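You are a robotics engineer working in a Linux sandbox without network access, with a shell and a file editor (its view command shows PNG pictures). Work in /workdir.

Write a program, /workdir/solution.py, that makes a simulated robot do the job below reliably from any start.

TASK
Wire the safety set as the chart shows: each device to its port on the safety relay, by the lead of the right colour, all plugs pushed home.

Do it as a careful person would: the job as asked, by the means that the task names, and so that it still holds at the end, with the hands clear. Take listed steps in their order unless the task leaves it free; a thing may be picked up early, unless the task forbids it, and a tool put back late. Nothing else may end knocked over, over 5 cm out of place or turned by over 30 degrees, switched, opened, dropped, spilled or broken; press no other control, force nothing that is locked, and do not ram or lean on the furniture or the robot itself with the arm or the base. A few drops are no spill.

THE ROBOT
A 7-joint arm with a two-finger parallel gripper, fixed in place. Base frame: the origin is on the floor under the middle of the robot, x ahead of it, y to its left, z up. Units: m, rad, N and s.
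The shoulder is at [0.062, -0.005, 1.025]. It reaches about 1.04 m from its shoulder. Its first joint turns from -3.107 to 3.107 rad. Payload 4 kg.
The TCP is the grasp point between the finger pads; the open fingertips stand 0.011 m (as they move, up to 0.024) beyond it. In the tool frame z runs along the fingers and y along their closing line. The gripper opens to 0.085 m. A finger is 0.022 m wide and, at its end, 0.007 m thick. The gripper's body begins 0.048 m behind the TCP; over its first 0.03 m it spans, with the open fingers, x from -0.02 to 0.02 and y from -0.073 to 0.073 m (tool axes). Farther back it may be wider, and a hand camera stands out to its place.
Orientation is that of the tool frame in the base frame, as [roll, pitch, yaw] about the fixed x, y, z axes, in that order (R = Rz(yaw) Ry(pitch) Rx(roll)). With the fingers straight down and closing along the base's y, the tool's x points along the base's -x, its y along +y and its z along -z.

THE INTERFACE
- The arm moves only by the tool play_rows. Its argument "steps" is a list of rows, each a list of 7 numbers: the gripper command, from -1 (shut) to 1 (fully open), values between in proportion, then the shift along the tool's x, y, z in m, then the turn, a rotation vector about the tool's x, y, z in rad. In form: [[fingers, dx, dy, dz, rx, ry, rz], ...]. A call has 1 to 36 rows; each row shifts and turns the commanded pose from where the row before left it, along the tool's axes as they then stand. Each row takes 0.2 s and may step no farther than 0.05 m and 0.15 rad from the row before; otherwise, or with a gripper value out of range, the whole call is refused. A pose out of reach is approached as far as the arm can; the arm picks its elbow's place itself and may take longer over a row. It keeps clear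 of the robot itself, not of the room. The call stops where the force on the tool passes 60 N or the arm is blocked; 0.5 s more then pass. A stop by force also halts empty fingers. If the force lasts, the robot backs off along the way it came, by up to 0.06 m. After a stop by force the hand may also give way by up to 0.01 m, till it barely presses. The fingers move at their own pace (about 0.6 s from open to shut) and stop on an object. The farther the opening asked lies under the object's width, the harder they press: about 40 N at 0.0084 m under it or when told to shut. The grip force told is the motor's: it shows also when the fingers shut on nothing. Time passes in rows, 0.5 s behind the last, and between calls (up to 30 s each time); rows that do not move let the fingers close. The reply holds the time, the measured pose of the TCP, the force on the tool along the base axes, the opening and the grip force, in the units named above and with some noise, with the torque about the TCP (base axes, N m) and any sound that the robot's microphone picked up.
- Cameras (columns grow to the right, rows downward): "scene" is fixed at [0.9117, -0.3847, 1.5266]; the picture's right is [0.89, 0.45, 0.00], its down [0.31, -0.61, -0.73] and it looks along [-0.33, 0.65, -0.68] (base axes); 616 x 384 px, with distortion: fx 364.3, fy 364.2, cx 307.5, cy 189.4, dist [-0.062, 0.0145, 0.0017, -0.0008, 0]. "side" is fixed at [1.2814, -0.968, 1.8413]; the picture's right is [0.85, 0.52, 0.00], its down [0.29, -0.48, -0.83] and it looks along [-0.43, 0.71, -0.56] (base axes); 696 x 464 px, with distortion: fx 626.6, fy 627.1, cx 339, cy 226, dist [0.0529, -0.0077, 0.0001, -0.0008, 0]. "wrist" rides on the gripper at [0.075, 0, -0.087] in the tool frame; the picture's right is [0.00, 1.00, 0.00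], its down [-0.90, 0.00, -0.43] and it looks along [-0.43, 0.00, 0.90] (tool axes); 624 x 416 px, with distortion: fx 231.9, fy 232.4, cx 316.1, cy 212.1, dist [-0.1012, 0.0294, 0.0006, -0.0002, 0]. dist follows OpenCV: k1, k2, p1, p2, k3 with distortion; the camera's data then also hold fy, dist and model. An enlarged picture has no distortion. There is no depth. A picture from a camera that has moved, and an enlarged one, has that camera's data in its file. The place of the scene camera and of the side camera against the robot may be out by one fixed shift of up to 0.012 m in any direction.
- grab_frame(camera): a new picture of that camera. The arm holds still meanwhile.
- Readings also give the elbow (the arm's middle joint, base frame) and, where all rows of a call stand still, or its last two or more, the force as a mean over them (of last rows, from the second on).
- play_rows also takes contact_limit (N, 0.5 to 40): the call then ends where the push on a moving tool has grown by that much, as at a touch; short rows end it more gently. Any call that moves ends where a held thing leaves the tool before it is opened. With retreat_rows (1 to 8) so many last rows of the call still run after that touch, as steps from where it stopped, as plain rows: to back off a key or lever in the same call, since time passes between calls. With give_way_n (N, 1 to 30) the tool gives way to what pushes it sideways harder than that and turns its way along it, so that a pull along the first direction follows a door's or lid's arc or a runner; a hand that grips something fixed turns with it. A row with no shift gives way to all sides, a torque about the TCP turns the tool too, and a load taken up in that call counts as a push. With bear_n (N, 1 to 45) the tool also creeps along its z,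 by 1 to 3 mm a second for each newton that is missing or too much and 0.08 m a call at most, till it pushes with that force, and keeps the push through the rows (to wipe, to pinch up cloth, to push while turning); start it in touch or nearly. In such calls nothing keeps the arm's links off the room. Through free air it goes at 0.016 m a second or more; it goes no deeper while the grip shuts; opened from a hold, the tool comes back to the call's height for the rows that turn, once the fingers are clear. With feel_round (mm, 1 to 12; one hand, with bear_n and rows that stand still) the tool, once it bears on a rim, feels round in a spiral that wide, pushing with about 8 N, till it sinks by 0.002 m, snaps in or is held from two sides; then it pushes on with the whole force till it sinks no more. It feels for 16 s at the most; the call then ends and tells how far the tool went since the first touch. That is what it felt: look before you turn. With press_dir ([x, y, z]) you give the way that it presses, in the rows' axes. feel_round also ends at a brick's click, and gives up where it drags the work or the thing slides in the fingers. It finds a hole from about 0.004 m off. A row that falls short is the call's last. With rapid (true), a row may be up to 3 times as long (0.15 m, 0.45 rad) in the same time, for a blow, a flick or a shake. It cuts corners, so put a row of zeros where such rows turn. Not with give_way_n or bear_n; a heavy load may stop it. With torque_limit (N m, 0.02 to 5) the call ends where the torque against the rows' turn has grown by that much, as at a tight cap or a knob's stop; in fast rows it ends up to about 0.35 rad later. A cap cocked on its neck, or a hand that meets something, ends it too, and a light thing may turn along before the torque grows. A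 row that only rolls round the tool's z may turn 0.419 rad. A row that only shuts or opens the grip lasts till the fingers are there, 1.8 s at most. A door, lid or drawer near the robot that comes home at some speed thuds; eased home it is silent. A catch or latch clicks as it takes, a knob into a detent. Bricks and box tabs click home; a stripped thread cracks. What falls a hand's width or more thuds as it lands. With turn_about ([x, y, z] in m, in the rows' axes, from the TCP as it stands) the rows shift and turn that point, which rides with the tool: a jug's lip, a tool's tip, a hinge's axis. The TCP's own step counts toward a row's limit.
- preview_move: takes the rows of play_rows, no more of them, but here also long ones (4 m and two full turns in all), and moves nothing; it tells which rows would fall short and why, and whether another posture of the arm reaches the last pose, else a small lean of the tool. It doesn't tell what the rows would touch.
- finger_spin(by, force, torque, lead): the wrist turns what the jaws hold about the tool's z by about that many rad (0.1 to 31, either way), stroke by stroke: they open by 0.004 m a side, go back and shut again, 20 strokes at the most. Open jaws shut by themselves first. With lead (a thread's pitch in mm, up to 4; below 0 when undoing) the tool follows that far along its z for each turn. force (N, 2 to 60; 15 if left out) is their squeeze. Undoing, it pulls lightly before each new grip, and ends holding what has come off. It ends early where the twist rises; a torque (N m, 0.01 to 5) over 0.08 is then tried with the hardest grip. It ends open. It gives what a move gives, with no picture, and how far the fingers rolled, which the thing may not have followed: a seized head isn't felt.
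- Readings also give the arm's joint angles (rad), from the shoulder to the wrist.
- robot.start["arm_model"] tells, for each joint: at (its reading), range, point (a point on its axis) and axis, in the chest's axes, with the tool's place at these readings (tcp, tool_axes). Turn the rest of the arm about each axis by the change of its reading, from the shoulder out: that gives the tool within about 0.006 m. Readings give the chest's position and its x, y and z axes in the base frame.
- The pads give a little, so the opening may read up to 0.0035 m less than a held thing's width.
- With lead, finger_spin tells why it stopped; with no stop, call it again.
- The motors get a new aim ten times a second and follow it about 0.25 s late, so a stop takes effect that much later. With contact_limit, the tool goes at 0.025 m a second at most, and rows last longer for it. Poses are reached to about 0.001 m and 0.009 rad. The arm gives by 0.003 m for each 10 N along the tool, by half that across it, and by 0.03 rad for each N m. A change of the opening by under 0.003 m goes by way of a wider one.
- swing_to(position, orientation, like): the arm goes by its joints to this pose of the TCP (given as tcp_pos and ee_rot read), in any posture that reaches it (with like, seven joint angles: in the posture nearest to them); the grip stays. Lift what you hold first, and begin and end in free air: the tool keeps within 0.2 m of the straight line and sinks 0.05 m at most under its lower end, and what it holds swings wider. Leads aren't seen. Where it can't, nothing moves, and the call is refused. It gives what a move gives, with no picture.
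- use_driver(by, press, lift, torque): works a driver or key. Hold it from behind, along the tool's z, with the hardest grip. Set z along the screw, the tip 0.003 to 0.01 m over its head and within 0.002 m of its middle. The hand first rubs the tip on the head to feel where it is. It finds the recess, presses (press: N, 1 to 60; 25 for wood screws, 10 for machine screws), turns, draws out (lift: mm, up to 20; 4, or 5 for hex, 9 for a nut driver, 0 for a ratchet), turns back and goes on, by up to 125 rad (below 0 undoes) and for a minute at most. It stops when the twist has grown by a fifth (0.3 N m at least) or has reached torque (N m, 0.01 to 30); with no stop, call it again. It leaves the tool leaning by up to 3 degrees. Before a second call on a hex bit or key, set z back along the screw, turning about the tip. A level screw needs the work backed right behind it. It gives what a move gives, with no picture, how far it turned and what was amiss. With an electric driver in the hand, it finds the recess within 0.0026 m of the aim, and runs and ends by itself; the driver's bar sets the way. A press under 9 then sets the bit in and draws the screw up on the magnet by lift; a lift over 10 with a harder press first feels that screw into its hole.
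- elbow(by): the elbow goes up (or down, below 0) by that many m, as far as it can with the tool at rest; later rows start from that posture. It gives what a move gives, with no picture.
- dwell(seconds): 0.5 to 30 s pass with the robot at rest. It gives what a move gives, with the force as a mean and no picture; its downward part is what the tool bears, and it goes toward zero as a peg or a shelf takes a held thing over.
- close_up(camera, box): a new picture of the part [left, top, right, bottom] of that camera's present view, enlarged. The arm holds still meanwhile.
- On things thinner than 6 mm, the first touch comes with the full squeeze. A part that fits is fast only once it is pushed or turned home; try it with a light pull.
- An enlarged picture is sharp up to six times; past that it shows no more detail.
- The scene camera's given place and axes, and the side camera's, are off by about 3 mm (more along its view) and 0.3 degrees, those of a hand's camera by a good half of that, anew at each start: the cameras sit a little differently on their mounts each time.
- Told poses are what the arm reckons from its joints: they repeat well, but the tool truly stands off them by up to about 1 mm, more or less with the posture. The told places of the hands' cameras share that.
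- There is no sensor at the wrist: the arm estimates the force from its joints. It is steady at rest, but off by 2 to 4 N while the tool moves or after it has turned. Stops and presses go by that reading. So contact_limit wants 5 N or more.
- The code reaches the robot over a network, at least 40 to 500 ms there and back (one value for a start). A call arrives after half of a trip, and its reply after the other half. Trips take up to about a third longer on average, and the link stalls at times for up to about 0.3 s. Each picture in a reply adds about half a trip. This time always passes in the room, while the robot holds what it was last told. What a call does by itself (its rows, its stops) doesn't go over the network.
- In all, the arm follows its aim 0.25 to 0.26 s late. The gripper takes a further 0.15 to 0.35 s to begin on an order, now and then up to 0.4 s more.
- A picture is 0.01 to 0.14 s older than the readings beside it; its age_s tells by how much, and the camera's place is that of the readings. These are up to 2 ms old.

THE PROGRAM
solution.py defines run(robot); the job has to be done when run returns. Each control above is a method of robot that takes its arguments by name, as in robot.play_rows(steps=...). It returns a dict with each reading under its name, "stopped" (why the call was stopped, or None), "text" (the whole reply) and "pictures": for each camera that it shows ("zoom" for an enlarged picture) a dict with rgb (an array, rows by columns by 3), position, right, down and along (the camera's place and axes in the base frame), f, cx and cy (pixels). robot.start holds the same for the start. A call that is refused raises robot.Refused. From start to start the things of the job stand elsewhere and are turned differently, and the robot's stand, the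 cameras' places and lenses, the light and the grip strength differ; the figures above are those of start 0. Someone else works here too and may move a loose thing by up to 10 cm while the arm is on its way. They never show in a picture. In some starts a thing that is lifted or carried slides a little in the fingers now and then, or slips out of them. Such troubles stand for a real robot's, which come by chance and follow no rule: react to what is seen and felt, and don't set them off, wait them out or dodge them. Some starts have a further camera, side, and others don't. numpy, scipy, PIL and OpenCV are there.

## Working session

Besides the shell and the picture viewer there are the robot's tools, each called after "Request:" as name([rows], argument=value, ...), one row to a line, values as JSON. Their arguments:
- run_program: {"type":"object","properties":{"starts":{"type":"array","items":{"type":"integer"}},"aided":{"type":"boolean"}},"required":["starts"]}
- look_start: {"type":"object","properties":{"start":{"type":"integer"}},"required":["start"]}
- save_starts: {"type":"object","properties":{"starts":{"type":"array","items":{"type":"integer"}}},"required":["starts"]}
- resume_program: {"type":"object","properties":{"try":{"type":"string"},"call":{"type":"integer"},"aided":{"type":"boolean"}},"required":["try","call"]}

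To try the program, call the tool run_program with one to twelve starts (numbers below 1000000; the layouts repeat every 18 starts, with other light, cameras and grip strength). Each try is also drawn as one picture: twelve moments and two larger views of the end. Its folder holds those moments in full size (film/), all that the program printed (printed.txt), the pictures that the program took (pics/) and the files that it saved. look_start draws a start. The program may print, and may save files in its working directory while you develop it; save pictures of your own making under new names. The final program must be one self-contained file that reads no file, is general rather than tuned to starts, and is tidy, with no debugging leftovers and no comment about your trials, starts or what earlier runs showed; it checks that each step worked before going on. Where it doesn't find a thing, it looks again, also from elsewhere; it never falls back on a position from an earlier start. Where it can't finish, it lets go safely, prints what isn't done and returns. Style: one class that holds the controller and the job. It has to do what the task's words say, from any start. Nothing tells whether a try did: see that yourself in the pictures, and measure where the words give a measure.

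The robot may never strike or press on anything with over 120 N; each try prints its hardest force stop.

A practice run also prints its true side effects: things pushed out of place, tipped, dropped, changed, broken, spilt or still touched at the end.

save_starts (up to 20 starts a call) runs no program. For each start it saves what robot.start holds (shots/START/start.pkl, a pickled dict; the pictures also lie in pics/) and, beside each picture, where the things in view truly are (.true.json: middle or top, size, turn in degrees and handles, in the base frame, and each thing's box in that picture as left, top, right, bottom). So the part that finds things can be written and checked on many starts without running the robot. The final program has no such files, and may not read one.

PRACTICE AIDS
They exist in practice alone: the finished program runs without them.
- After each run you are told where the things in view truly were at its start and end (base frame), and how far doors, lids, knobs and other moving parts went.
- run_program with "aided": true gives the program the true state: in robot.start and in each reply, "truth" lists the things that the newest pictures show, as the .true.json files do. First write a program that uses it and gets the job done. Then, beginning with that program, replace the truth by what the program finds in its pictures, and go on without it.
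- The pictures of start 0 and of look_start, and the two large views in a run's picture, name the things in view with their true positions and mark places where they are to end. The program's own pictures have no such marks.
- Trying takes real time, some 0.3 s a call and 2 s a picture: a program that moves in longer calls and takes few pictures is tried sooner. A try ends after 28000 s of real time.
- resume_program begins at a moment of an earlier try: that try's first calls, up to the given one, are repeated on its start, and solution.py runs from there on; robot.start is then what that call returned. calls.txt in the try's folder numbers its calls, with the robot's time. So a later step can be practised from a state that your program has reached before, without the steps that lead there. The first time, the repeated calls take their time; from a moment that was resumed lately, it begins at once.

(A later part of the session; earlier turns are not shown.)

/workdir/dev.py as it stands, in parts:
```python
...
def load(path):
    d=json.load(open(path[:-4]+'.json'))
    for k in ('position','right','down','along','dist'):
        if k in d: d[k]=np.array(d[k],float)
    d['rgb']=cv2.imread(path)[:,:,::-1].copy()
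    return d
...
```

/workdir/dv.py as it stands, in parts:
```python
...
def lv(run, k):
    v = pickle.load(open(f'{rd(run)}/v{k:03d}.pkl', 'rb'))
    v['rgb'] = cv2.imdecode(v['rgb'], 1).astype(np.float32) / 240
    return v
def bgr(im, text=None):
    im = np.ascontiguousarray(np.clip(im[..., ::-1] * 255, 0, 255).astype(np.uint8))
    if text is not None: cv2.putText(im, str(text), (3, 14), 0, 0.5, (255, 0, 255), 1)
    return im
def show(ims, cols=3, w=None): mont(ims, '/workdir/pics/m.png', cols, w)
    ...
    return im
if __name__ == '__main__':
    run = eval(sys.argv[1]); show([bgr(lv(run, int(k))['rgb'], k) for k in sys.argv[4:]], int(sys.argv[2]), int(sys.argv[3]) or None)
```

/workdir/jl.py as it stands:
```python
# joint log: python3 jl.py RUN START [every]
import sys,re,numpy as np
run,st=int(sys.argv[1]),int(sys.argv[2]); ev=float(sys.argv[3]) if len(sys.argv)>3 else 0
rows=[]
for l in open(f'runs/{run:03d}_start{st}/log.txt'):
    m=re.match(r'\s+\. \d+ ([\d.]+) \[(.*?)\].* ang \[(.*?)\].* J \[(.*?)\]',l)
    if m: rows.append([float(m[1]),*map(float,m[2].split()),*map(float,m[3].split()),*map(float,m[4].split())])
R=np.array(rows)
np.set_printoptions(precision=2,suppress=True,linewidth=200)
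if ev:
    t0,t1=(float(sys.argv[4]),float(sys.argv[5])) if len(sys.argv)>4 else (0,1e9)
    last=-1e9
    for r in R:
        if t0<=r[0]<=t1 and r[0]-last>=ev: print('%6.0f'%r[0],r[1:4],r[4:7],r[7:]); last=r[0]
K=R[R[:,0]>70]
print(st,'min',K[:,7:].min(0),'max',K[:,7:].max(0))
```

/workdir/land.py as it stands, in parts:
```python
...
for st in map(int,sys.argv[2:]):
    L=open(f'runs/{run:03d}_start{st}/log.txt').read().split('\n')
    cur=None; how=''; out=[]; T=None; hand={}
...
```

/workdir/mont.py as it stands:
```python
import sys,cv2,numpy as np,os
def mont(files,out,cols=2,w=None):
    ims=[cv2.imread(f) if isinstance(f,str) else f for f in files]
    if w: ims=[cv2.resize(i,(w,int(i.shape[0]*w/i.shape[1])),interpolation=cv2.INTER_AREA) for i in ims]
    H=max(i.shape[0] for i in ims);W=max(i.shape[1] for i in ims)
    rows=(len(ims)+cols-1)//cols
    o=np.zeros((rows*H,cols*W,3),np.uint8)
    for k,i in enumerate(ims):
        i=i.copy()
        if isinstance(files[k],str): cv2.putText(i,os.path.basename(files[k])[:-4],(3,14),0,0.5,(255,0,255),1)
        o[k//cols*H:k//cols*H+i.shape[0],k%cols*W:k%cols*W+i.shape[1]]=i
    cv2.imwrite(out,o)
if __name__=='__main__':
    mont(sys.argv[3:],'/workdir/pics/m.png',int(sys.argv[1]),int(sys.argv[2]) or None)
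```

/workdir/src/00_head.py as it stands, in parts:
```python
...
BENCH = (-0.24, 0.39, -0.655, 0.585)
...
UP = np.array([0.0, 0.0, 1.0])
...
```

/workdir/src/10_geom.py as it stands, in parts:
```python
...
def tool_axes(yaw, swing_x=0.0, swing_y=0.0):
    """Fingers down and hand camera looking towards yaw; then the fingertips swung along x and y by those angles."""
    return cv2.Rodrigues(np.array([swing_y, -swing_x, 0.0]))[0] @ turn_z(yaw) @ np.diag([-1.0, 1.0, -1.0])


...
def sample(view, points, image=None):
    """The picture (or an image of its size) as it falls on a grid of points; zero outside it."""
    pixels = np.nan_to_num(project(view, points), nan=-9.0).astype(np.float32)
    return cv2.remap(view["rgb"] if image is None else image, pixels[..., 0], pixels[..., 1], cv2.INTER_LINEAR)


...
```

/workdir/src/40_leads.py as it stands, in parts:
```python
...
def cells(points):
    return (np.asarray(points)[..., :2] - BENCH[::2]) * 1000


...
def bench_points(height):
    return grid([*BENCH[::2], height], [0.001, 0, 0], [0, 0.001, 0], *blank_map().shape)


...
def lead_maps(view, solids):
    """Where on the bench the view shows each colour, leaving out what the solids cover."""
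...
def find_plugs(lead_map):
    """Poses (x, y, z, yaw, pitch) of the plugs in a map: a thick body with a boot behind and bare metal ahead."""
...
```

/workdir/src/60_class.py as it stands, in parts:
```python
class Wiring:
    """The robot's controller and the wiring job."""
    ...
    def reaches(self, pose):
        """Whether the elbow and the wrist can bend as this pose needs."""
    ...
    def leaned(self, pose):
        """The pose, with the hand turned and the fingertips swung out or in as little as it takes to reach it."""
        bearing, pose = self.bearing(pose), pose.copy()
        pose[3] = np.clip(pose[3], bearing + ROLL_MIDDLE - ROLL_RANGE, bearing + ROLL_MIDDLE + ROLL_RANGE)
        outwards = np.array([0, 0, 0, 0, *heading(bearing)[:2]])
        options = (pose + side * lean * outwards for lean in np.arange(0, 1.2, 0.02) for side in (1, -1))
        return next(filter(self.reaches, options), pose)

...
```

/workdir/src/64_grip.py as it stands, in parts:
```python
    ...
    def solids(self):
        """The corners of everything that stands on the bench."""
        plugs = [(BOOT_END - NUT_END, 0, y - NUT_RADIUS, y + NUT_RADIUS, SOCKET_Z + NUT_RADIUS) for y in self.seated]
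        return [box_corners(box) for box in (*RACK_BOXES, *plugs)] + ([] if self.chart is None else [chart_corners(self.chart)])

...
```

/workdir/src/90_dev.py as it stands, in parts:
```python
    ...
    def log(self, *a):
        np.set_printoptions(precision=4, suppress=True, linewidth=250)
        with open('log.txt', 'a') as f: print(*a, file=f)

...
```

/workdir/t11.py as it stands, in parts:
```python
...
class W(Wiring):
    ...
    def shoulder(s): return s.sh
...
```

```bash
cd /workdir && cat src/40_leads.py; python3 jl.py 22 20 0.1 845 925 | cut -c1-120
```

```text
# ---------------------------------------------------------------- maps of the bench, a cell to the millimetre

def cells(points):
    return (np.asarray(points)[..., :2] - BENCH[::2]) * 1000


def blank_map():
    return np.zeros(np.round(cells(BENCH[1::2])).astype(int), np.uint8)


def bench_points(height):
    return grid([*BENCH[::2], height], [0.001, 0, 0], [0, 0.001, 0], *blank_map().shape)


def map_at(bench_map, points):
    """The map's values at points; those off the bench get the value at its edge."""
    index = np.clip(np.round(cells(points)).astype(int), 0, np.subtract(bench_map.shape, 1))
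    return bench_map[index[..., 0], index[..., 1]]


def fill(bench_map, points, value=1):
    """Marks the area that the points span."""
    cv2.fillConvexPoly(bench_map, cv2.convexHull(np.round(cells(points)[:, ::-1]).astype(np.int32)), value)


def around(place, yaw, along, across):
    """The points (x, y) at every pair of distances along and across a direction from a place."""
    along, across = (values.ravel() for values in np.meshgrid(along, across))
    cos, sin = np.cos(yaw)[..., None], np.sin(yaw)[..., None]
    return np.asarray(place)[..., None, :2] + np.stack([along * cos - across * sin, along * sin + across * cos], -1)


def lead_maps(view, solids):
    """Where on the bench the view shows each colour, leaving out what the solids cover."""
    picture = cv2.GaussianBlur(sample(view, bench_points(0.006)), (0, 0), 0.8)
    hidden, eye = blank_map(), view["eye"]
    for corners in solids:
        fill(hidden, eye + (corners - eye) * ((eye[2] - 0.006) / np.maximum(eye[2] - corners[:, 2:], 0.02)))
    hidden = cv2.dilate(hidden, disc(5))
    hidden[[*range(6), *range(-6, 0)]] = hidden[:, [*range(6), *range(-6, 0)]] = 1
    maps = {}
    for colour in HUES:
        strength = tint(picture, colour)
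        shown = colour_mask(picture, colour, 0.16) & (strength > 0.42 * cv2.dilate(strength, disc(4))) & (1 - hidden)
        _, labels, stats, _ = cv2.connectedComponentsWithStats(shown)
        maps[colour] = ((stats[labels, cv2.CC_STAT_AREA] > 60) & (labels > 0)).astype(np.uint8)
    return maps


# ---------------------------------------------------------------- plugs and cables

def find_plugs(lead_map):
    """Poses (x, y, z, yaw, pitch) of the plugs in a map: a thick body with a boot behind and bare metal ahead."""
    zones = ((1.0, np.linspace(-0.0115, 0.0115, 7), np.linspace(-0.006, 0.006, 5)),
             (0.5, np.linspace(-0.028, -0.016, 5), [-0.001, 0.001]),
             (-1.0, [0.0175, 0.0195, 0.022], np.linspace(-0.006, 0.006, 5)),
             (-0.3, [-0.022, -0.019], [-0.009, 0.009]),
             (-0.5, np.linspace(-0.012, 0.012, 5), [-0.011, -0.010, 0.010, 0.011]))
    soft = cv2.GaussianBlur(lead_map.astype(np.float32), (0, 0), 1.0)
    labels, count = ndimage.label(cv2.distanceTransform(lead_map, cv2.DIST_L2, 5) > 5.2)
    found = []
    for middle in ndimage.center_of_mass(labels > 0, labels, range(1, count + 1)):
        x, y, yaw = *(np.divide(middle, 1000) + BENCH[::2]), 0.0
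        for shift, turns in ((0.002, np.arange(-np.pi, np.pi, 0.2)), (0.0005, np.linspace(-0.15, 0.15, 11))):
            tries = np.stack(np.meshgrid(x + shift * np.arange(-3, 4), y + shift * np.arange(-3, 4), yaw + turns), -1).reshape(-1, 3)
            scores = sum(weight * map_at(soft, around(tries, tries[:, 2], along, across)).mean(1) for weight, along, across in zones)
            x, y, yaw = tries[np.argmax(scores)]
        found.append((scores.max(), np.array([x, y, PLUG_Z, yaw, 0.0])))
    return [plug for score, plug in found if score > 0.95
            and not any(rival > score and np.linalg.norm(other[:2] - plug[:2]) < 0.016 for rival, other in found)]


def find_cable(lead_map):
    """Poses (x, y, z, yaw, pitch) along the single, fairly straight stretches of cable in a map."""
    depth = cv2.distanceTransform(lead_map, cv2.DIST_L2, 5)
    marked = np.argwhere(lead_map)
    stretches = []
    for cell in np.argwhere((depth >= cv2.dilate(depth, disc(1))) & (depth > 1.3) & (depth < 4.5)):
        if all(np.linalg.norm(cells(stretch) - cell) > 7 for stretch in stretches):
            near = marked[np.linalg.norm(marked - cell, axis=1) < 14]
            spreads, directions = np.linalg.eigh(np.cov(near.T))
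            if spreads[0] < 7 and spreads[1] > 45:
                stretches.append(np.array([*(near.mean(0) / 1000 + BENCH[::2]), CABLE_RADIUS, np.arctan2(*directions[::-1, 1]), 0.0]))
    return stretches


def plug_edges(pose, eye):
    """Lines on a plug that show as edges from the eye: seven round its coloured part, then two across the metal."""
    axis = heading(*pose[3:])
    sight = eye - pose[:3]
    near = sight - (sight @ axis) * axis
    near /= np.linalg.norm(near)
    rim = 135 if (sight + BODY_END * axis) @ axis < 0 else 45
    tip = 0 if (sight - PIN_END * axis) @ axis < 0 else 180
    body, nut, pin = PLUG_RADIUS, NUT_RADIUS - 0.0001, PIN_RADIUS
    right = [((0.011, body, 87), (-0.011, body, 87)), ((-BODY_END, body, 90), (-BODY_END, body, rim)),
             ((-0.018, BOOT_RADII[0], 88), (-0.023, BOOT_RADII[1], 88))]
    ends = (right + [np.multiply(line[::-1], [1, 1, -1]) for line in right]
            + [((at, radius, turn - 55), (at, radius, turn + 55)) for at, radius, turn in ((BODY_END, body, 0), (NUT_END, nut, 0), (PIN_END, pin, tip))])
    along, radius, angle = np.array([np.linspace(*line, 9) for line in ends]).transpose(2, 0, 1)[..., None]
    return pose[:3] + along * axis + radius * (np.cos(np.radians(angle)) * near + np.sin(np.radians(angle)) * np.cross(axis, near))


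def fit_plug(view, colour, guess, spread, held=False):
    """The plug pose near the guess whose edges match the picture, and the share of them that do."""
    scale = view["f"] / ((guess[:3] - view["eye"]) @ view["axes"][2])
    coloured, bright = (cv2.GaussianBlur(image, (0, 0), max(0.7, 0.00015 * scale)) for image in (tint(view["rgb"], colour), view["rgb"].max(2)))
    lines = [1, 2, 4, 5, 6, 7, 8] if held else list(range(9))
    pose = np.array(guess, float)
    for reach in (0.004, 0.0025, 0.0015, 0.0008):
        pixels = project(view, plug_edges(pose, view["eye"])[lines])
        normals = np.gradient(pixels, axis=1)[..., ::-1] * [1, -1]
        normals /= np.linalg.norm(normals, axis=-1, keepdims=True)
        offsets = np.linspace(-reach, reach, 81)
        places = (pixels[..., None, :] + normals[..., None, :] * offsets[:, None] * scale).astype(np.float32)
        slopes = [np.gradient(cv2.remap(coloured if line < 7 else bright, at, None, cv2.INTER_LINEAR, borderMode=cv2.BORDER_REPLICATE), axis=1)
                  for line, at in zip(lines, np.nan_to_num(places))]
        strength = np.array([-slope if line < 7 else np.abs(slope) for line, slope in zip(lines, slopes)])
        strength = ndimage.gaussian_filter1d(strength, 1.0, axis=1) * np.exp(-0.5 * (offsets / reach) ** 2)
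        found = pixels + normals * offsets[strength.argmax(2)][..., None] * scale
        clear = strength.max(2) / (offsets[1] - offsets[0]) > 15

        def misses(p):
            gaps = np.sum((project(view, plug_edges(p, view["eye"])[lines]) - found) * normals, -1)
            return np.nan_to_num(gaps / scale / 0.0003) * clear

        pose = least_squares(lambda p: np.append(np.arcsinh(misses(p)), (p - guess) / spread), pose, x_scale=spread).x
    global DBG; DBG = found, clear, misses(pose)  # DEV
    return pose, np.mean(clear & (np.abs(misses(pose)) < 1.5))


# ---------------------------------------------------------------- room for the hand

def height_map(solids, margin):
    """How high things stand on each cell of the bench, with a margin round them; the bench's rim counts as a wall."""
    heights = blank_map().astype(np.float32)
    for corners in sorted(solids, key=lambda corners: corners[:, 2].max()):
        fill(heights, corners, corners[:, 2].max() + margin)
    heights[-1] = heights[:, -1] = 1.0
    return cv2.dilate(heights, disc(1000 * margin))


def hand_points(opening):
    """Points all through the hand, in the tool frame."""
    parts = []
    for x0, x1, half, widens, z0, z1 in HAND_BOXES:
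        half += widens * opening / 2
        spans = [np.linspace(low, high, int((high - low) / 0.012) + 2) for low, high in ((x0, x1), (-half, half), (z0, z1))]
        parts.append(np.stack(np.meshgrid(*spans), -1).reshape(-1, 3))
    return np.concatenate(parts)


def clutter_map(lead_maps):
    """Where anything of the leads lies, the bare metal of their plugs included."""
    clutter = blank_map()
    for lead_map in lead_maps:
        clutter |= lead_map
        for plug in find_plugs(lead_map):
            fill(clutter, around(plug, plug[3], [0, NUT_END], [-NUT_RADIUS, NUT_RADIUS]))
            fill(clutter, around(plug, plug[3], [0, PIN_END], [-PIN_RADIUS, PIN_RADIUS]))
    return clutter


def bare_width(own, others, part):
    """How wide the bench is bare across a plug or a stretch of cable, where the fingers would stand."""
    across = np.arange(0.0, 0.04, 0.001)
    along = np.linspace(-1, 1, 14) * (PAD_HALF_WIDTH + 0.002)
    own, others = (sum(map_at(clutter, around(part, part[3], along, side * across)).reshape(len(across), -1).sum(1) for side in (-1, 1))
                   for clutter in (own, others))
    return 2 * np.append(across[others + own * (across > part[2] + 0.005) > 1], across[-1])[0]


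def middle_of(lead_map):
    return np.argwhere(lead_map).mean(0) / 1000 + BENCH[::2]



def moved(lead_map, shift):
    return ndimage.shift(lead_map, 1000 * shift, order=0) if np.any(shift) else lead_map


def shift_between(before, after):
    """The small shift (x, y) that best lays one map over another."""
    overlap = cv2.matchTemplate(np.pad(after, 35), before, cv2.TM_CCORR)
    return (np.array(np.unravel_index(overlap.argmax(), overlap.shape)) - 35) / 1000


def nearness_map(lead_maps):
    """For each cell of the bench, 1 on any of the leads, falling to 0 at 5 cm from them."""
    bare = 1 - np.maximum.reduce([blank_map(), *lead_maps])
    return np.clip(1 - cv2.distanceTransform(bare, cv2.DIST_L2, 5) / 50, 0, 1)
   848 [-0.06 -0.04  0.1 ] [-0. -0. -0.] [-0.8  0.7 -0.9  2.  -2.4 -0.9 -0.5]
   849 [-0.05 -0.04  0.05] [-0. -0. -0.] [-0.7  0.8 -0.8  2.  -2.3 -0.8 -0.6]
   851 [-0.04 -0.04  0.06] [ 0.01  0.01 -0.01] [-0.7  0.8 -0.8  2.  -2.3 -0.8 -0.6]
   853 [-0.04 -0.04  0.06] [0.01 0.01 0.  ] [-0.7  0.8 -0.8  2.  -2.3 -0.8 -0.6]
   856 [-0.02 -0.04  0.06] [ 0.01  0.   -0.  ] [-0.7  0.8 -0.8  1.9 -2.3 -0.8 -0.6]
   858 [-0.02 -0.04  0.06] [ 0.01  0.   -0.  ] [-0.7  0.8 -0.8  1.9 -2.3 -0.8 -0.6]
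   860 [-0.02 -0.04  0.1 ] [ 0.01  0.01 -0.  ] [-0.8  0.8 -0.9  1.9 -2.4 -0.9 -0.5]
   866 [ 0.14 -0.32  0.31] [-0.56  0.13 -0.08] [-0.7  1.  -0.8  0.4 -2.4 -1.7 -0.2]
   871 [ 0.14 -0.32  0.31] [-0.56  0.13 -0.09] [-0.7  1.  -0.8  0.4 -2.4 -1.7 -0.2]
   879 [ 0.26 -0.32  0.07] [0.   0.31 0.  ] [-0.7  1.3 -0.9  0.5 -2.3 -1.2  0.3]
   881 [ 0.25 -0.32  0.04] [0.  0.3 0. ] [-0.7  1.4 -0.9  0.6 -2.3 -1.1  0.3]
   883 [ 0.25 -0.32  0.03] [ 0.    0.29 -0.  ] [-0.7  1.4 -0.9  0.6 -2.3 -1.1  0.3]
   885 [ 0.25 -0.32  0.03] [ 0.    0.29 -0.  ] [-0.7  1.4 -0.9  0.6 -2.3 -1.1  0.3]
   892 [-0.1  -0.4   0.45] [ 0.01  0.3  -0.  ] [-1.4  0.7 -1.2  0.8 -2.7 -1.7  0.6]
   899 [-0.13  0.44  0.39] [-1.24  0.11 -0.16] [-2.1 -0.5 -2.9  0.9 -3.1 -1.8 -2.1]
   907 [-0.09  0.05  0.12] [-0.6   0.18 -0.11] [-2.9 -0.3 -2.9  2.3 -3.  -0.4 -0.7]
   909 [-0.08  0.04  0.11] [-0.27  0.25 -0.06] [-3.1 -0.3 -3.1  2.3 -3.  -0.3 -0.3]
   913 [-0.08  0.04  0.45] [-0.26  0.25 -0.06] [-2.5  0.1 -2.6  1.5 -3.  -1.5 -0.3]
   919 [-0.1  -0.12  0.39] [-1.57  0.   -0.3 ] [-2.6 -0.1 -2.3  1.5 -3.  -1.4 -1.2]
   921 [-0.1  -0.23  0.35] [-1.57  0.   -0.31] [-3.1 -0.2 -2.4  1.5 -3.1 -1.2 -0.9]
20 min [-3.1 -0.5 -3.1  0.3 -3.1 -1.9 -2.4] max [ 0.4  1.4 -0.3  2.3 -1.9 -0.3  2.1]
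```

```bash
cd /workdir && head -c 600 runs/022_start20/calls.txt; echo; tail -3 runs/022_start20/calls.txt | cut -c1-300; cat src/10_geom.py | sed -n 1,45p; python3 - <<'E'
import pickle,numpy as np
s=pickle.load(open('runs/022_start20/start.pkl','rb'))
print(s.keys()); print(s['arm_model']); print(s['text'][:1500])
E
for s in 20 22 23 24 25 28 32 34; do python3 -c "
from dv import *
print($s, lv((22,$s),30)['shoulder'])"; done
```

```text
1 2.4 s play_rows
2 17.8 s swing_to
3 27.9 s swing_to
4 29.4 s play_rows
5 32.0 s play_rows
6 32.4 s grab_frame
7 34.6 s play_rows
8 35.0 s grab_frame
9 38.2 s play_rows
10 38.7 s close_up
11 42.0 s play_rows
12 42.4 s grab_frame
13 47.4 s play_rows
14 50.4 s play_rows
15 52.1 s play_rows
16 54.2 s play_rows
17 54.6 s close_up
18 57.9 s play_rows
19 58.2 s close_up
20 61.5 s play_rows
21 61.9 s close_up
22 64.2 s play_rows
23 64.6 s close_up
24 67.1 s play_rows
25 67.5 s close_up
26 70.7 s play_rows
27 71.0 s close_up
28 76.1 s play_rows
29 76.4 s grab_frame
30 77.5 s close_up
31 83.8 s play_r
696 1297.8 s dwell
697 1298.2 s grab_frame
698 1300.4 s play_rows
# ---------------------------------------------------------------- geometry

def turn_z(angle):
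    return cv2.Rodrigues(angle * UP)[0]


def heading(yaw, pitch=0.0):
    """Unit vector with the given compass angle and rise."""
    return np.array([np.cos(yaw) * np.cos(pitch), np.sin(yaw) * np.cos(pitch), np.sin(pitch)])


def tool_axes(yaw, swing_x=0.0, swing_y=0.0):
    """Fingers down and hand camera looking towards yaw; then the fingertips swung along x and y by those angles."""
    return cv2.Rodrigues(np.array([swing_y, -swing_x, 0.0]))[0] @ turn_z(yaw) @ np.diag([-1.0, 1.0, -1.0])


def wrap(angle):
    return (angle + np.pi) % (2 * np.pi) - np.pi


def box_corners(box):
    x0, x1, y0, y1, top = box
    return np.array([[x, y, z] for x in (x0, x1) for y in (y0, y1) for z in (0.0, top)])


def project(view, points):
    """Pixel places of points; NaN for those behind the camera or far outside its field."""
    q = (np.asarray(points) - view["eye"]) @ view["axes"].T
    depth = np.where(q[..., 2] > 1e-3, q[..., 2], np.nan)
    x, y = q[..., 0] / depth, q[..., 1] / depth
    if "dist" in view:
        k1, k2, p1, p2, k3 = view["dist"]
        r2 = np.where(x * x + y * y < 4.0, x * x + y * y, np.nan)
        k = 1 + r2 * (k1 + r2 * (k2 + r2 * k3))
        x, y = x * k + 2 * p1 * x * y + p2 * (r2 + 2 * x * x), y * k + p1 * (r2 + 2 * y * y) + 2 * p2 * x * y
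    return np.stack([view["cx"] + view["f"] * x, view["cy"] + view.get("fy", view["f"]) * y], -1)


def rays(view, pixels):
    """Unit lines of sight through pixels."""
    pixels = np.asarray(pixels, float)
    xy = (pixels - [view["cx"], view["cy"]]) / [view["f"], view.get("fy", view["f"])]
    if "dist" in view:
        xy = cv2.undistortPoints(xy.reshape(-1, 1, 2), np.eye(3), np.array(view["dist"], float)).reshape(xy.shape)
    lines = xy @ view["axes"][:2] + view["axes"][2]
dict_keys(['stopped', 'text', 't', 'tcp_pos', 'ee_rot', 'force', 'ft_torque', 'finger_gap', 'grip_force', 'joint angles', 'elbow', 'chest position', 'chest axes', 'truth', 'pictures', 'arm_model'])
{'at': [-0.46373, 0.25656, 0.28205, 1.63153, -0.07453, 1.26467, -2.38133], 'range': [[-3.05433, 3.05433], [-2.19911, 2.19911], [-3.05433, 3.05433], [0.03491, 2.53073], [-3.05433, 3.05433], [-2.04204, 2.04204], [-3.05433, 3.05433]], 'point': [[0.06, 0.0, -0.1284], [0.0576, -0.0048, 0.0], [0.1025, -0.0344, 0.2035], [0.1545, -0.0535, 0.4065], [0.3029, -0.1856, 0.3431], [0.3763, -0.255, 0.3112], [0.3763, -0.2548, 0.1437]], 'axis': [[0.0, 0.0, 1.0], [0.4472, 0.8944, 0.0], [-0.2269, 0.1135, -0.9673], [0.6703, 0.7387, -0.0706], [-0.6914, 0.6563, 0.302], [0.6885, 0.7252, 0.0003], [0.0003, -0.0007, 1.0]], 'slides': [False, False, False, False, False, False, False], 'tcp': [0.3763, -0.2547, 0.0017], 'tool_axes': [[-1.0, -0.0008, 0.0003], [-0.0008, 1.0, 0.0007], [-0.0003, 0.0007, -1.0]]}
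t: 0.0
tcp_pos: [0.3763, -0.2545, 1.0265]
ee_rot: [-3.141, 0.0, -3.142]
force: [0.0, 0.0, 0.0]
ft_torque: [0.0, 0.0, 0.0]
finger_gap: 0.0851
grip_force: 0.0
joint angles: [-0.464, 0.257, 0.283, 1.632, -0.075, 1.265, -2.381]
elbow: [0.155, -0.054, 1.431]
chest position: [-0.0, -0.0001, 1.0247]
chest axes: [[1.0, 0.0, 0.0], [0.0, 1.0, 0.0], [0.0, 0.0, 1.0]]
20 [-0.4404  0.0364  0.2842]
22 [-0.4401  0.0371  0.2848]
23 [-0.4404 -0.0628  0.285 ]
24 [-0.6077 -0.0547  0.2848]
25 [-0.5567  0.0443  0.2849]
28 [-0.5583 -0.1056  0.2851]
32 [-0.5082 -0.0051  0.2849]
34 [-0.5066  0.0442  0.2842]
```

```bash
cd /workdir && cat > ik.py <<'E'
import re,pickle
from dv import *
class Arm:
    def __init__(s,run,st):
        s.start=pickle.load(open(f'runs/{run:03d}_start{st}/start.pkl','rb')); s.m=s.start['arm_model']
        v=lv((run,st),30); s.o,s.A=v['origin'],v['frame']; s.sh=v['shoulder']
        rows=[]
        for l in open(f'runs/{run:03d}_start{st}/log.txt'):
            m=re.match(r'\s+\. \d+ ([\d.]+) \[(.*?)\].* ang \[(.*?)\].* J \[(.*?)\]',l)
            if m: rows.append([float(m[1]),*map(float,m[2].split()),*map(float,m[3].split()),*map(float,m[4].split())])
        s.R=np.array(rows)
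    def fk(s,q):
        R,t=np.eye(3),np.array(s.start['chest position']); P=[];X=[]
        for p,a,c in zip(np.array(s.m['point']),np.array(s.m['axis']),np.subtract(q,s.m['at'])):
            P.append(R@p+t); X.append(R@a)
            T=cv2.Rodrigues(a*c)[0]; R,t=R@T,t+R@(p-T@p)
        tcp=R@s.m['tcp']+t; P=np.array(P); X=np.array(X)
        J=np.vstack([s.A.T@np.cross(X,tcp-P).T,s.A.T@X.T])
        return (tcp-s.o)@s.A, s.A.T@R@np.array(s.m['tool_axes']).T, J, (P-s.o)@s.A
    def step(s,q,pose,W=np.ones(7),pull=None):
        for i in range(3):
            p,R,J,_=s.fk(q)
            e=np.r_[pose[:3]-p,Rotation.from_matrix(tool_axes(*pose[3:])@R.T).as_rotvec()]
            Jp=(J*W).T@np.linalg.inv((J*W)@J.T+1e-6*np.eye(6))
            q=q+Jp@e
            if pull is not None and i==0: q=q+(np.eye(7)-Jp@J)@pull(q)
        return q
    def swivel(s,q):
        P=s.fk(q)[3]; w=P[5]-s.sh; w/=np.linalg.norm(w); e=P[3]-s.sh; l=np.cross(UP,w); l/=np.linalg.norm(l)
        return np.arctan2(e@l,e@np.cross(w,l))
if __name__=='__main__':
    a=Arm(22,20); R=a.R
    for i in range(len(R)-1):
        if R[i,0]>70 and R[i,0]<905 and np.linalg.norm(R[i+1,1:3]-R[i,1:3])>0.35:
            q=a.step(R[i,7:],R[i,1:7]); s0=a.swivel(q)
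            for pose in np.linspace(R[i,1:7],R[i+1,1:7],25): q=a.step(q,pose)
            q2=a.step(R[i+1,7:],R[i+1,1:7])
            print('%4d'%R[i,0],R[i,1:4].round(2),R[i+1,1:4].round(2),'swivel %.2f -> real %.2f model %.2f'%(s0,a.swivel(q2),a.swivel(q)),q2[:3].round(1))
E
python3 ik.py | awk 'NR<22 || NR>38'
```

```text
  76 [ 0.05 -0.    0.36] [0.01 0.41 0.31] swivel -0.51 -> real -0.92 model -0.93 [ 0.4  0.9 -1.1]
  83 [0.01 0.41 0.31] [-0.   -0.44  0.31] swivel -0.92 -> real -0.84 model -0.86 [-0.9  1.  -0.8]
  90 [-0.   -0.44  0.31] [-0.11 -0.    0.31] swivel -0.84 -> real -0.46 model -0.42 [-1.2  0.3 -1.4]
  99 [-0.1   0.    0.31] [0.11 0.34 0.31] swivel -0.50 -> real -0.96 model -0.96 [ 0.3  1.  -1. ]
 106 [0.11 0.34 0.31] [ 0.09 -0.35  0.31] swivel -0.96 -> real -0.82 model -0.84 [-0.8  0.9 -0.9]
 114 [ 0.09 -0.35  0.31] [-0.09  0.43  0.31] swivel -0.82 -> real -0.92 model -0.87 [ 0.4  0.8 -1.2]
 123 [-0.09  0.43  0.31] [ 0.03 -0.44  0.31] swivel -0.92 -> real -0.85 model -0.91 [-1.   1.  -0.9]
 133 [ 0.03 -0.44  0.31] [-0.1   0.    0.31] swivel -0.85 -> real -0.50 model -0.50 [-1.1  0.4 -1.4]
 171 [-0.1   0.19  0.39] [-0.07 -0.2   0.12] swivel -0.24 -> real -0.42 model -0.39 [-1.   0.6 -0.7]
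 195 [-0.02 -0.21  0.09] [-0.09  0.43  0.31] swivel -0.56 -> real -0.71 model -0.74 [ 0.4  0.7 -1. ]
 202 [-0.09  0.43  0.31] [ 0.09 -0.35  0.31] swivel -0.71 -> real -0.59 model -0.56 [-0.8  0.9 -0.6]
 247 [-0.12 -0.4   0.39] [-0.08 -0.01  0.12] swivel -1.01 -> real -0.42 model -0.48 [-0.7  0.5 -0.8]
 271 [-0.02 -0.    0.09] [-0.09  0.43  0.31] swivel -0.37 -> real -0.67 model -0.62 [ 0.4  0.7 -0.9]
 278 [-0.09  0.43  0.31] [ 0.08 -0.35  0.31] swivel -0.67 -> real -0.54 model -0.50 [-0.8  0.9 -0.6]
 292 [ 0.02 -0.44  0.31] [-0.11 -0.09  0.31] swivel -0.51 -> real -0.23 model -0.20 [-1.1  0.2 -0.9]
 340 [ 0.03 -0.43  0.31] [0.12 0.34 0.31] swivel -0.63 -> real -0.83 model -0.85 [ 0.4  1.  -0.8]
 388 [-0.1   0.26  0.39] [-0.08 -0.13  0.12] swivel -0.24 -> real -0.39 model -0.27 [-0.9  0.6 -0.7]
 412 [-0.02 -0.14  0.1 ] [-0.09  0.43  0.31] swivel -0.49 -> real -0.71 model -0.70 [ 0.4  0.7 -1. ]
 418 [-0.09  0.43  0.31] [ 0.14 -0.32  0.31] swivel -0.71 -> real -0.63 model -0.63 [-0.7  1.  -0.6]
 427 [ 0.14 -0.32  0.31] [-0.07 -0.04  0.31] swivel -0.63 -> real -0.32 model -0.32 [-0.9  0.3 -0.9]
 453 [-0.1  -0.14  0.45] [-0.1   0.26  0.39] swivel -0.41 -> real -0.33 model -0.38 [ 0.   0.3 -0.8]
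 836 [-0.1   0.36  0.39] [-0.07 -0.03  0.12] swivel -0.48 -> real -0.48 model -0.48 [-0.8  0.6 -0.9]
 885 [ 0.25 -0.32  0.03] [-0.1  -0.4   0.45] swivel -0.93 -> real -0.90 model -0.96 [-1.4  0.7 -1.2]
 891 [-0.1  -0.4   0.45] [-0.13  0.44  0.39] swivel -0.90 -> real 0.20 model 1.68 [-2.1 -0.5 -2.9]
 898 [-0.13  0.44  0.39] [-0.09  0.05  0.12] swivel 0.20 -> real 0.10 model 0.13 [-2.9 -0.3 -2.9]
```

```bash
cd /workdir && cat > t16.py <<'E'
from ik import *
a=Arm(22,20)
w=Wiring.__new__(Wiring); w.start=a.start; w.origin=a.o.copy(); w.axes=a.A
def at_swivel(pose,sw):
    q=a.step(a.R[40,7:],a.R[40,1:7])
    for p in np.linspace(a.R[40,1:7],pose,30): q=a.step(q,w.leaned(p))
    for i in range(200):
        J=a.fk(q)[2]; n=np.linalg.svd(J)[2][-1]
        d=(a.swivel(q+1e-3*n)-a.swivel(q))/1e-3
        e=sw-a.swivel(q)
        if abs(e)<.02: break
        q=a.step(q+n*np.clip(e/d,-.1,.1),pose)
    return q
o0=a.o.copy()
for shx in (-0.44,-0.39):
  a.o=o0-a.A@[shx+0.44,0,0]; w.origin=a.o; a.sh=w.shoulder()
  for x,z,tilt in ((-0.13,0.45,0.3),(-0.10,0.45,0),(-0.05,0.45,0),(-0.05,0.45,-0.12),(-0.10,0.31,0),(-0.14,0.31,0),(-0.10,0.31,0.3)):
    out=''
    for y0,y1 in ((-0.4,0.44),(0.4,-0.47),(0.0,0.44),(-0.15,0.44)):
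      out+=' |'
      for sw in (-0.3,-0.6,-0.9,-1.2):
        p0=w.leaned(w.pose([x,y0,z],0.0)+[0,0,0,0,tilt,0]); p1=w.pose([x,y1,z],-np.sign(y1)*1.3)+[0,0,0,0,tilt,0]
        q=at_swivel(p0,sw); Q=[]
        for p in np.linspace(p0,p1,40): q=a.step(q,w.leaned(p)); Q.append(q)
        Q=np.array(Q); out+=' %5.2f/%5.2f'%(Q[:,1].min(),a.swivel(q))
    print(a.sh[0].round(2),x,z,'%5.2f'%tilt,out)
E
python3 t16.py
```

```text
-0.44 -0.13 0.45  0.30  | -0.83/ 1.52 -0.99/ 1.97 -0.37/-0.01 -0.37/ 0.12 | -0.22/ 0.51 -0.26/ 0.01  0.49/-2.44  0.69/-2.59 | -0.27/-0.14 -0.38/ 0.08 -0.50/ 0.24 -0.64/ 0.44 | -0.37/ 0.01 -0.37/ 0.09 -0.38/ 0.19 -0.40/ 0.31
-0.44 -0.1 0.45  0.00  |  0.07/-0.52  0.10/-0.63  0.16/-0.69  0.25/-0.73 |  0.06/-0.07  0.13/-0.80  0.49/-1.80  0.69/-2.09 |  0.19/-0.59  0.28/-0.65  0.36/-0.70  0.45/-0.78 |  0.13/-0.55  0.20/-0.64  0.28/-0.68  0.35/-0.73
-0.44 -0.05 0.45  0.00  |  0.17/-0.40  0.21/-0.56  0.28/-0.67  0.38/-0.77 |  0.17/-0.25  0.27/-0.88  0.50/-1.52  0.70/-1.88 |  0.26/-0.45  0.37/-0.62  0.45/-0.74  0.55/-0.87 |  0.24/-0.45  0.31/-0.60  0.39/-0.70  0.48/-0.81
-0.44 -0.05 0.45 -0.12  |  0.21/-0.38  0.26/-0.56  0.33/-0.69  0.42/-0.81 |  0.21/-0.29  0.32/-0.87  0.54/-1.46  0.72/-1.77 |  0.25/-0.47  0.36/-0.64  0.46/-0.77  0.55/-0.90 |  0.24/-0.45  0.31/-0.62  0.40/-0.74  0.49/-0.85
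-0.44 -0.1 0.31  0.00  |  0.12/-0.41  0.17/-0.52  0.25/-0.58  0.36/-0.64 |  0.11/-0.20  0.32/-1.18  0.67/-1.83  0.88/-2.12 |  0.22/-0.50  0.33/-0.56  0.43/-0.62  0.54/-0.72 |  0.17/-0.49  0.25/-0.55  0.34/-0.60  0.44/-0.66
-0.44 -0.14 0.31  0.00  |  0.02/-0.51  0.04/-0.58  0.10/-0.60  0.20/-0.61 |  0.00/-0.06  0.28/-1.41  0.65/-2.06  0.86/-2.33 |  0.13/-0.54  0.22/-0.56  0.32/-0.59  0.44/-0.66 |  0.05/-0.56  0.12/-0.57  0.20/-0.58  0.30/-0.61
-0.44 -0.1 0.31  0.30  | -0.73/ 0.94 -1.00/ 1.45 -0.43/ 0.25 -0.48/ 0.41 | -0.12/ 0.15  0.30/-1.85  0.65/-2.27  0.86/-2.52 | -0.47/ 0.37 -0.56/ 0.60 -0.69/ 0.86  0.28/-0.57 | -0.43/ 0.23 -0.45/ 0.32 -0.50/ 0.47 -0.62/ 0.72
-0.39 -0.13 0.45  0.30  | -1.05/ 2.14 -1.17/ 2.62 -0.36/-0.30 -0.33/-0.15 | -0.67/ 0.76 -1.21/-2.66 -1.17/ 2.30 -1.17/ 2.57 | -0.34/-0.22 -0.31/-0.01 -0.32/ 0.14 -0.34/ 0.29 | -0.38/-0.36 -0.34/-0.21 -0.32/-0.10 -0.31/ 0.02
-0.39 -0.1 0.45  0.00  | -0.07/-0.65 -0.60/ 0.92 -0.81/ 1.51 -0.53/ 0.70 | -0.05/ 0.13 -0.06/-0.49  0.48/-2.09  0.68/ 2.09 | -0.18/ 0.47 -0.34/ 0.67 -0.49/ 0.93 -0.63/-0.62 | -0.66/ 1.09 -0.55/ 0.76 -0.61/ 0.95  0.13/-0.68
-0.39 -0.05 0.45  0.00  |  0.07/-0.52  0.10/-0.64  0.16/-0.69  0.25/-0.73 |  0.06/-0.07  0.14/-0.85  0.49/-1.80  0.69/-2.09 |  0.19/-0.59  0.28/-0.65  0.36/-0.70  0.45/-0.78 |  0.13/-0.56  0.20/-0.64  0.28/-0.68  0.35/-0.73
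-0.39 -0.05 0.45 -0.12  |  0.10/-0.47  0.14/-0.61  0.20/-0.69  0.29/-0.75 |  0.09/-0.13  0.18/-0.84  0.52/-1.68  0.70/-1.97 |  0.18/-0.60  0.28/-0.66  0.37/-0.72  0.45/-0.81 |  0.13/-0.55  0.20/-0.65  0.29/-0.70  0.37/-0.76
-0.39 -0.1 0.31  0.00  | -0.01/-0.53 -0.01/-0.60 -0.74/ 0.95  0.13/-0.61 | -0.02/-0.02  0.28/-1.50  0.65/-2.12  0.86/-2.38 |  0.06/-0.55  0.17/-0.55  0.28/-0.58  0.40/-0.64 | -0.01/-0.58 -0.74/ 0.94  0.13/-0.58  0.25/-0.60
-0.39 -0.14 0.31  0.00  | -0.68/ 0.86 -0.99/ 1.46 -0.43/ 0.25 -0.47/ 0.40 | -0.12/ 0.16  0.28/-1.88  0.63/-2.39  0.85/ 2.77 | -0.23/ 0.13 -0.41/ 0.32 -0.60/ 0.52 -0.77/-0.52 | -0.42/ 0.24 -0.44/ 0.31 -0.48/ 0.43 -0.56/ 0.62
-0.39 -0.1 0.31  0.30  | -1.09/ 1.63 -1.30/ 2.08 -0.35/-0.04 -0.35/ 0.08 | -0.25/ 0.43  0.31/-2.27  0.64/-2.63  0.85/ 2.33 | -0.35/ 0.02 -0.37/ 0.19 -0.42/ 0.36 -0.51/ 0.58 | -0.35/-0.07 -0.35/ 0.01 -0.35/ 0.11 -0.38/ 0.24
```

```bash
cd /workdir
cat > t17.py <<'E'
from dv import *
import re
run=int(sys.argv[1]); items=[]
for st in map(int,sys.argv[2:]):
    k=None
    for l in open(f'runs/{run:03d}_start{st}/log.txt'):
        if l.startswith('watch'): k=int(l.split()[1])
        if l.startswith('grip') and 'False' in l: items.append((st,k,l.split()[2]))
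ims=[]
for st,k,c in items:
    v=lv((run,st),k); w=Wiring.__new__(Wiring); w.seated=v['seated']; w.chart=v['chart']
    M=lead_maps(v,w.solids()); P=find_plugs(M[c])
    im=bgr(sample(v,bench_points(0.006)))
    if not M[c].any(): continue
    pts=np.argwhere(M[c])/1000+BENCH[::2]
    y0=[y for y in v['seated']][-1]
    far=pts[np.argmax(np.abs(pts[:,1]-y0))]
    if abs(far[1]-y0)<0.1: continue
    for p in P: cv2.circle(im,tuple(np.round(cells(p)[::-1]).astype(int).tolist()),14,(0,0,0),1)
    j=int(np.clip(cells(far)[1],170,1060)); im=np.ascontiguousarray(im[:320,j-170:j+170][::-1,::-1])
    cv2.putText(im,f'{st}:{k} {c}',(3,310),0,.6,(255,0,255),2); ims.append(im)
print(len(items),len(ims)); show(ims[:30],6,300)
E
python3 t17.py 22 20 22 23 24 25 28 32 34
```

```text
64 45
```

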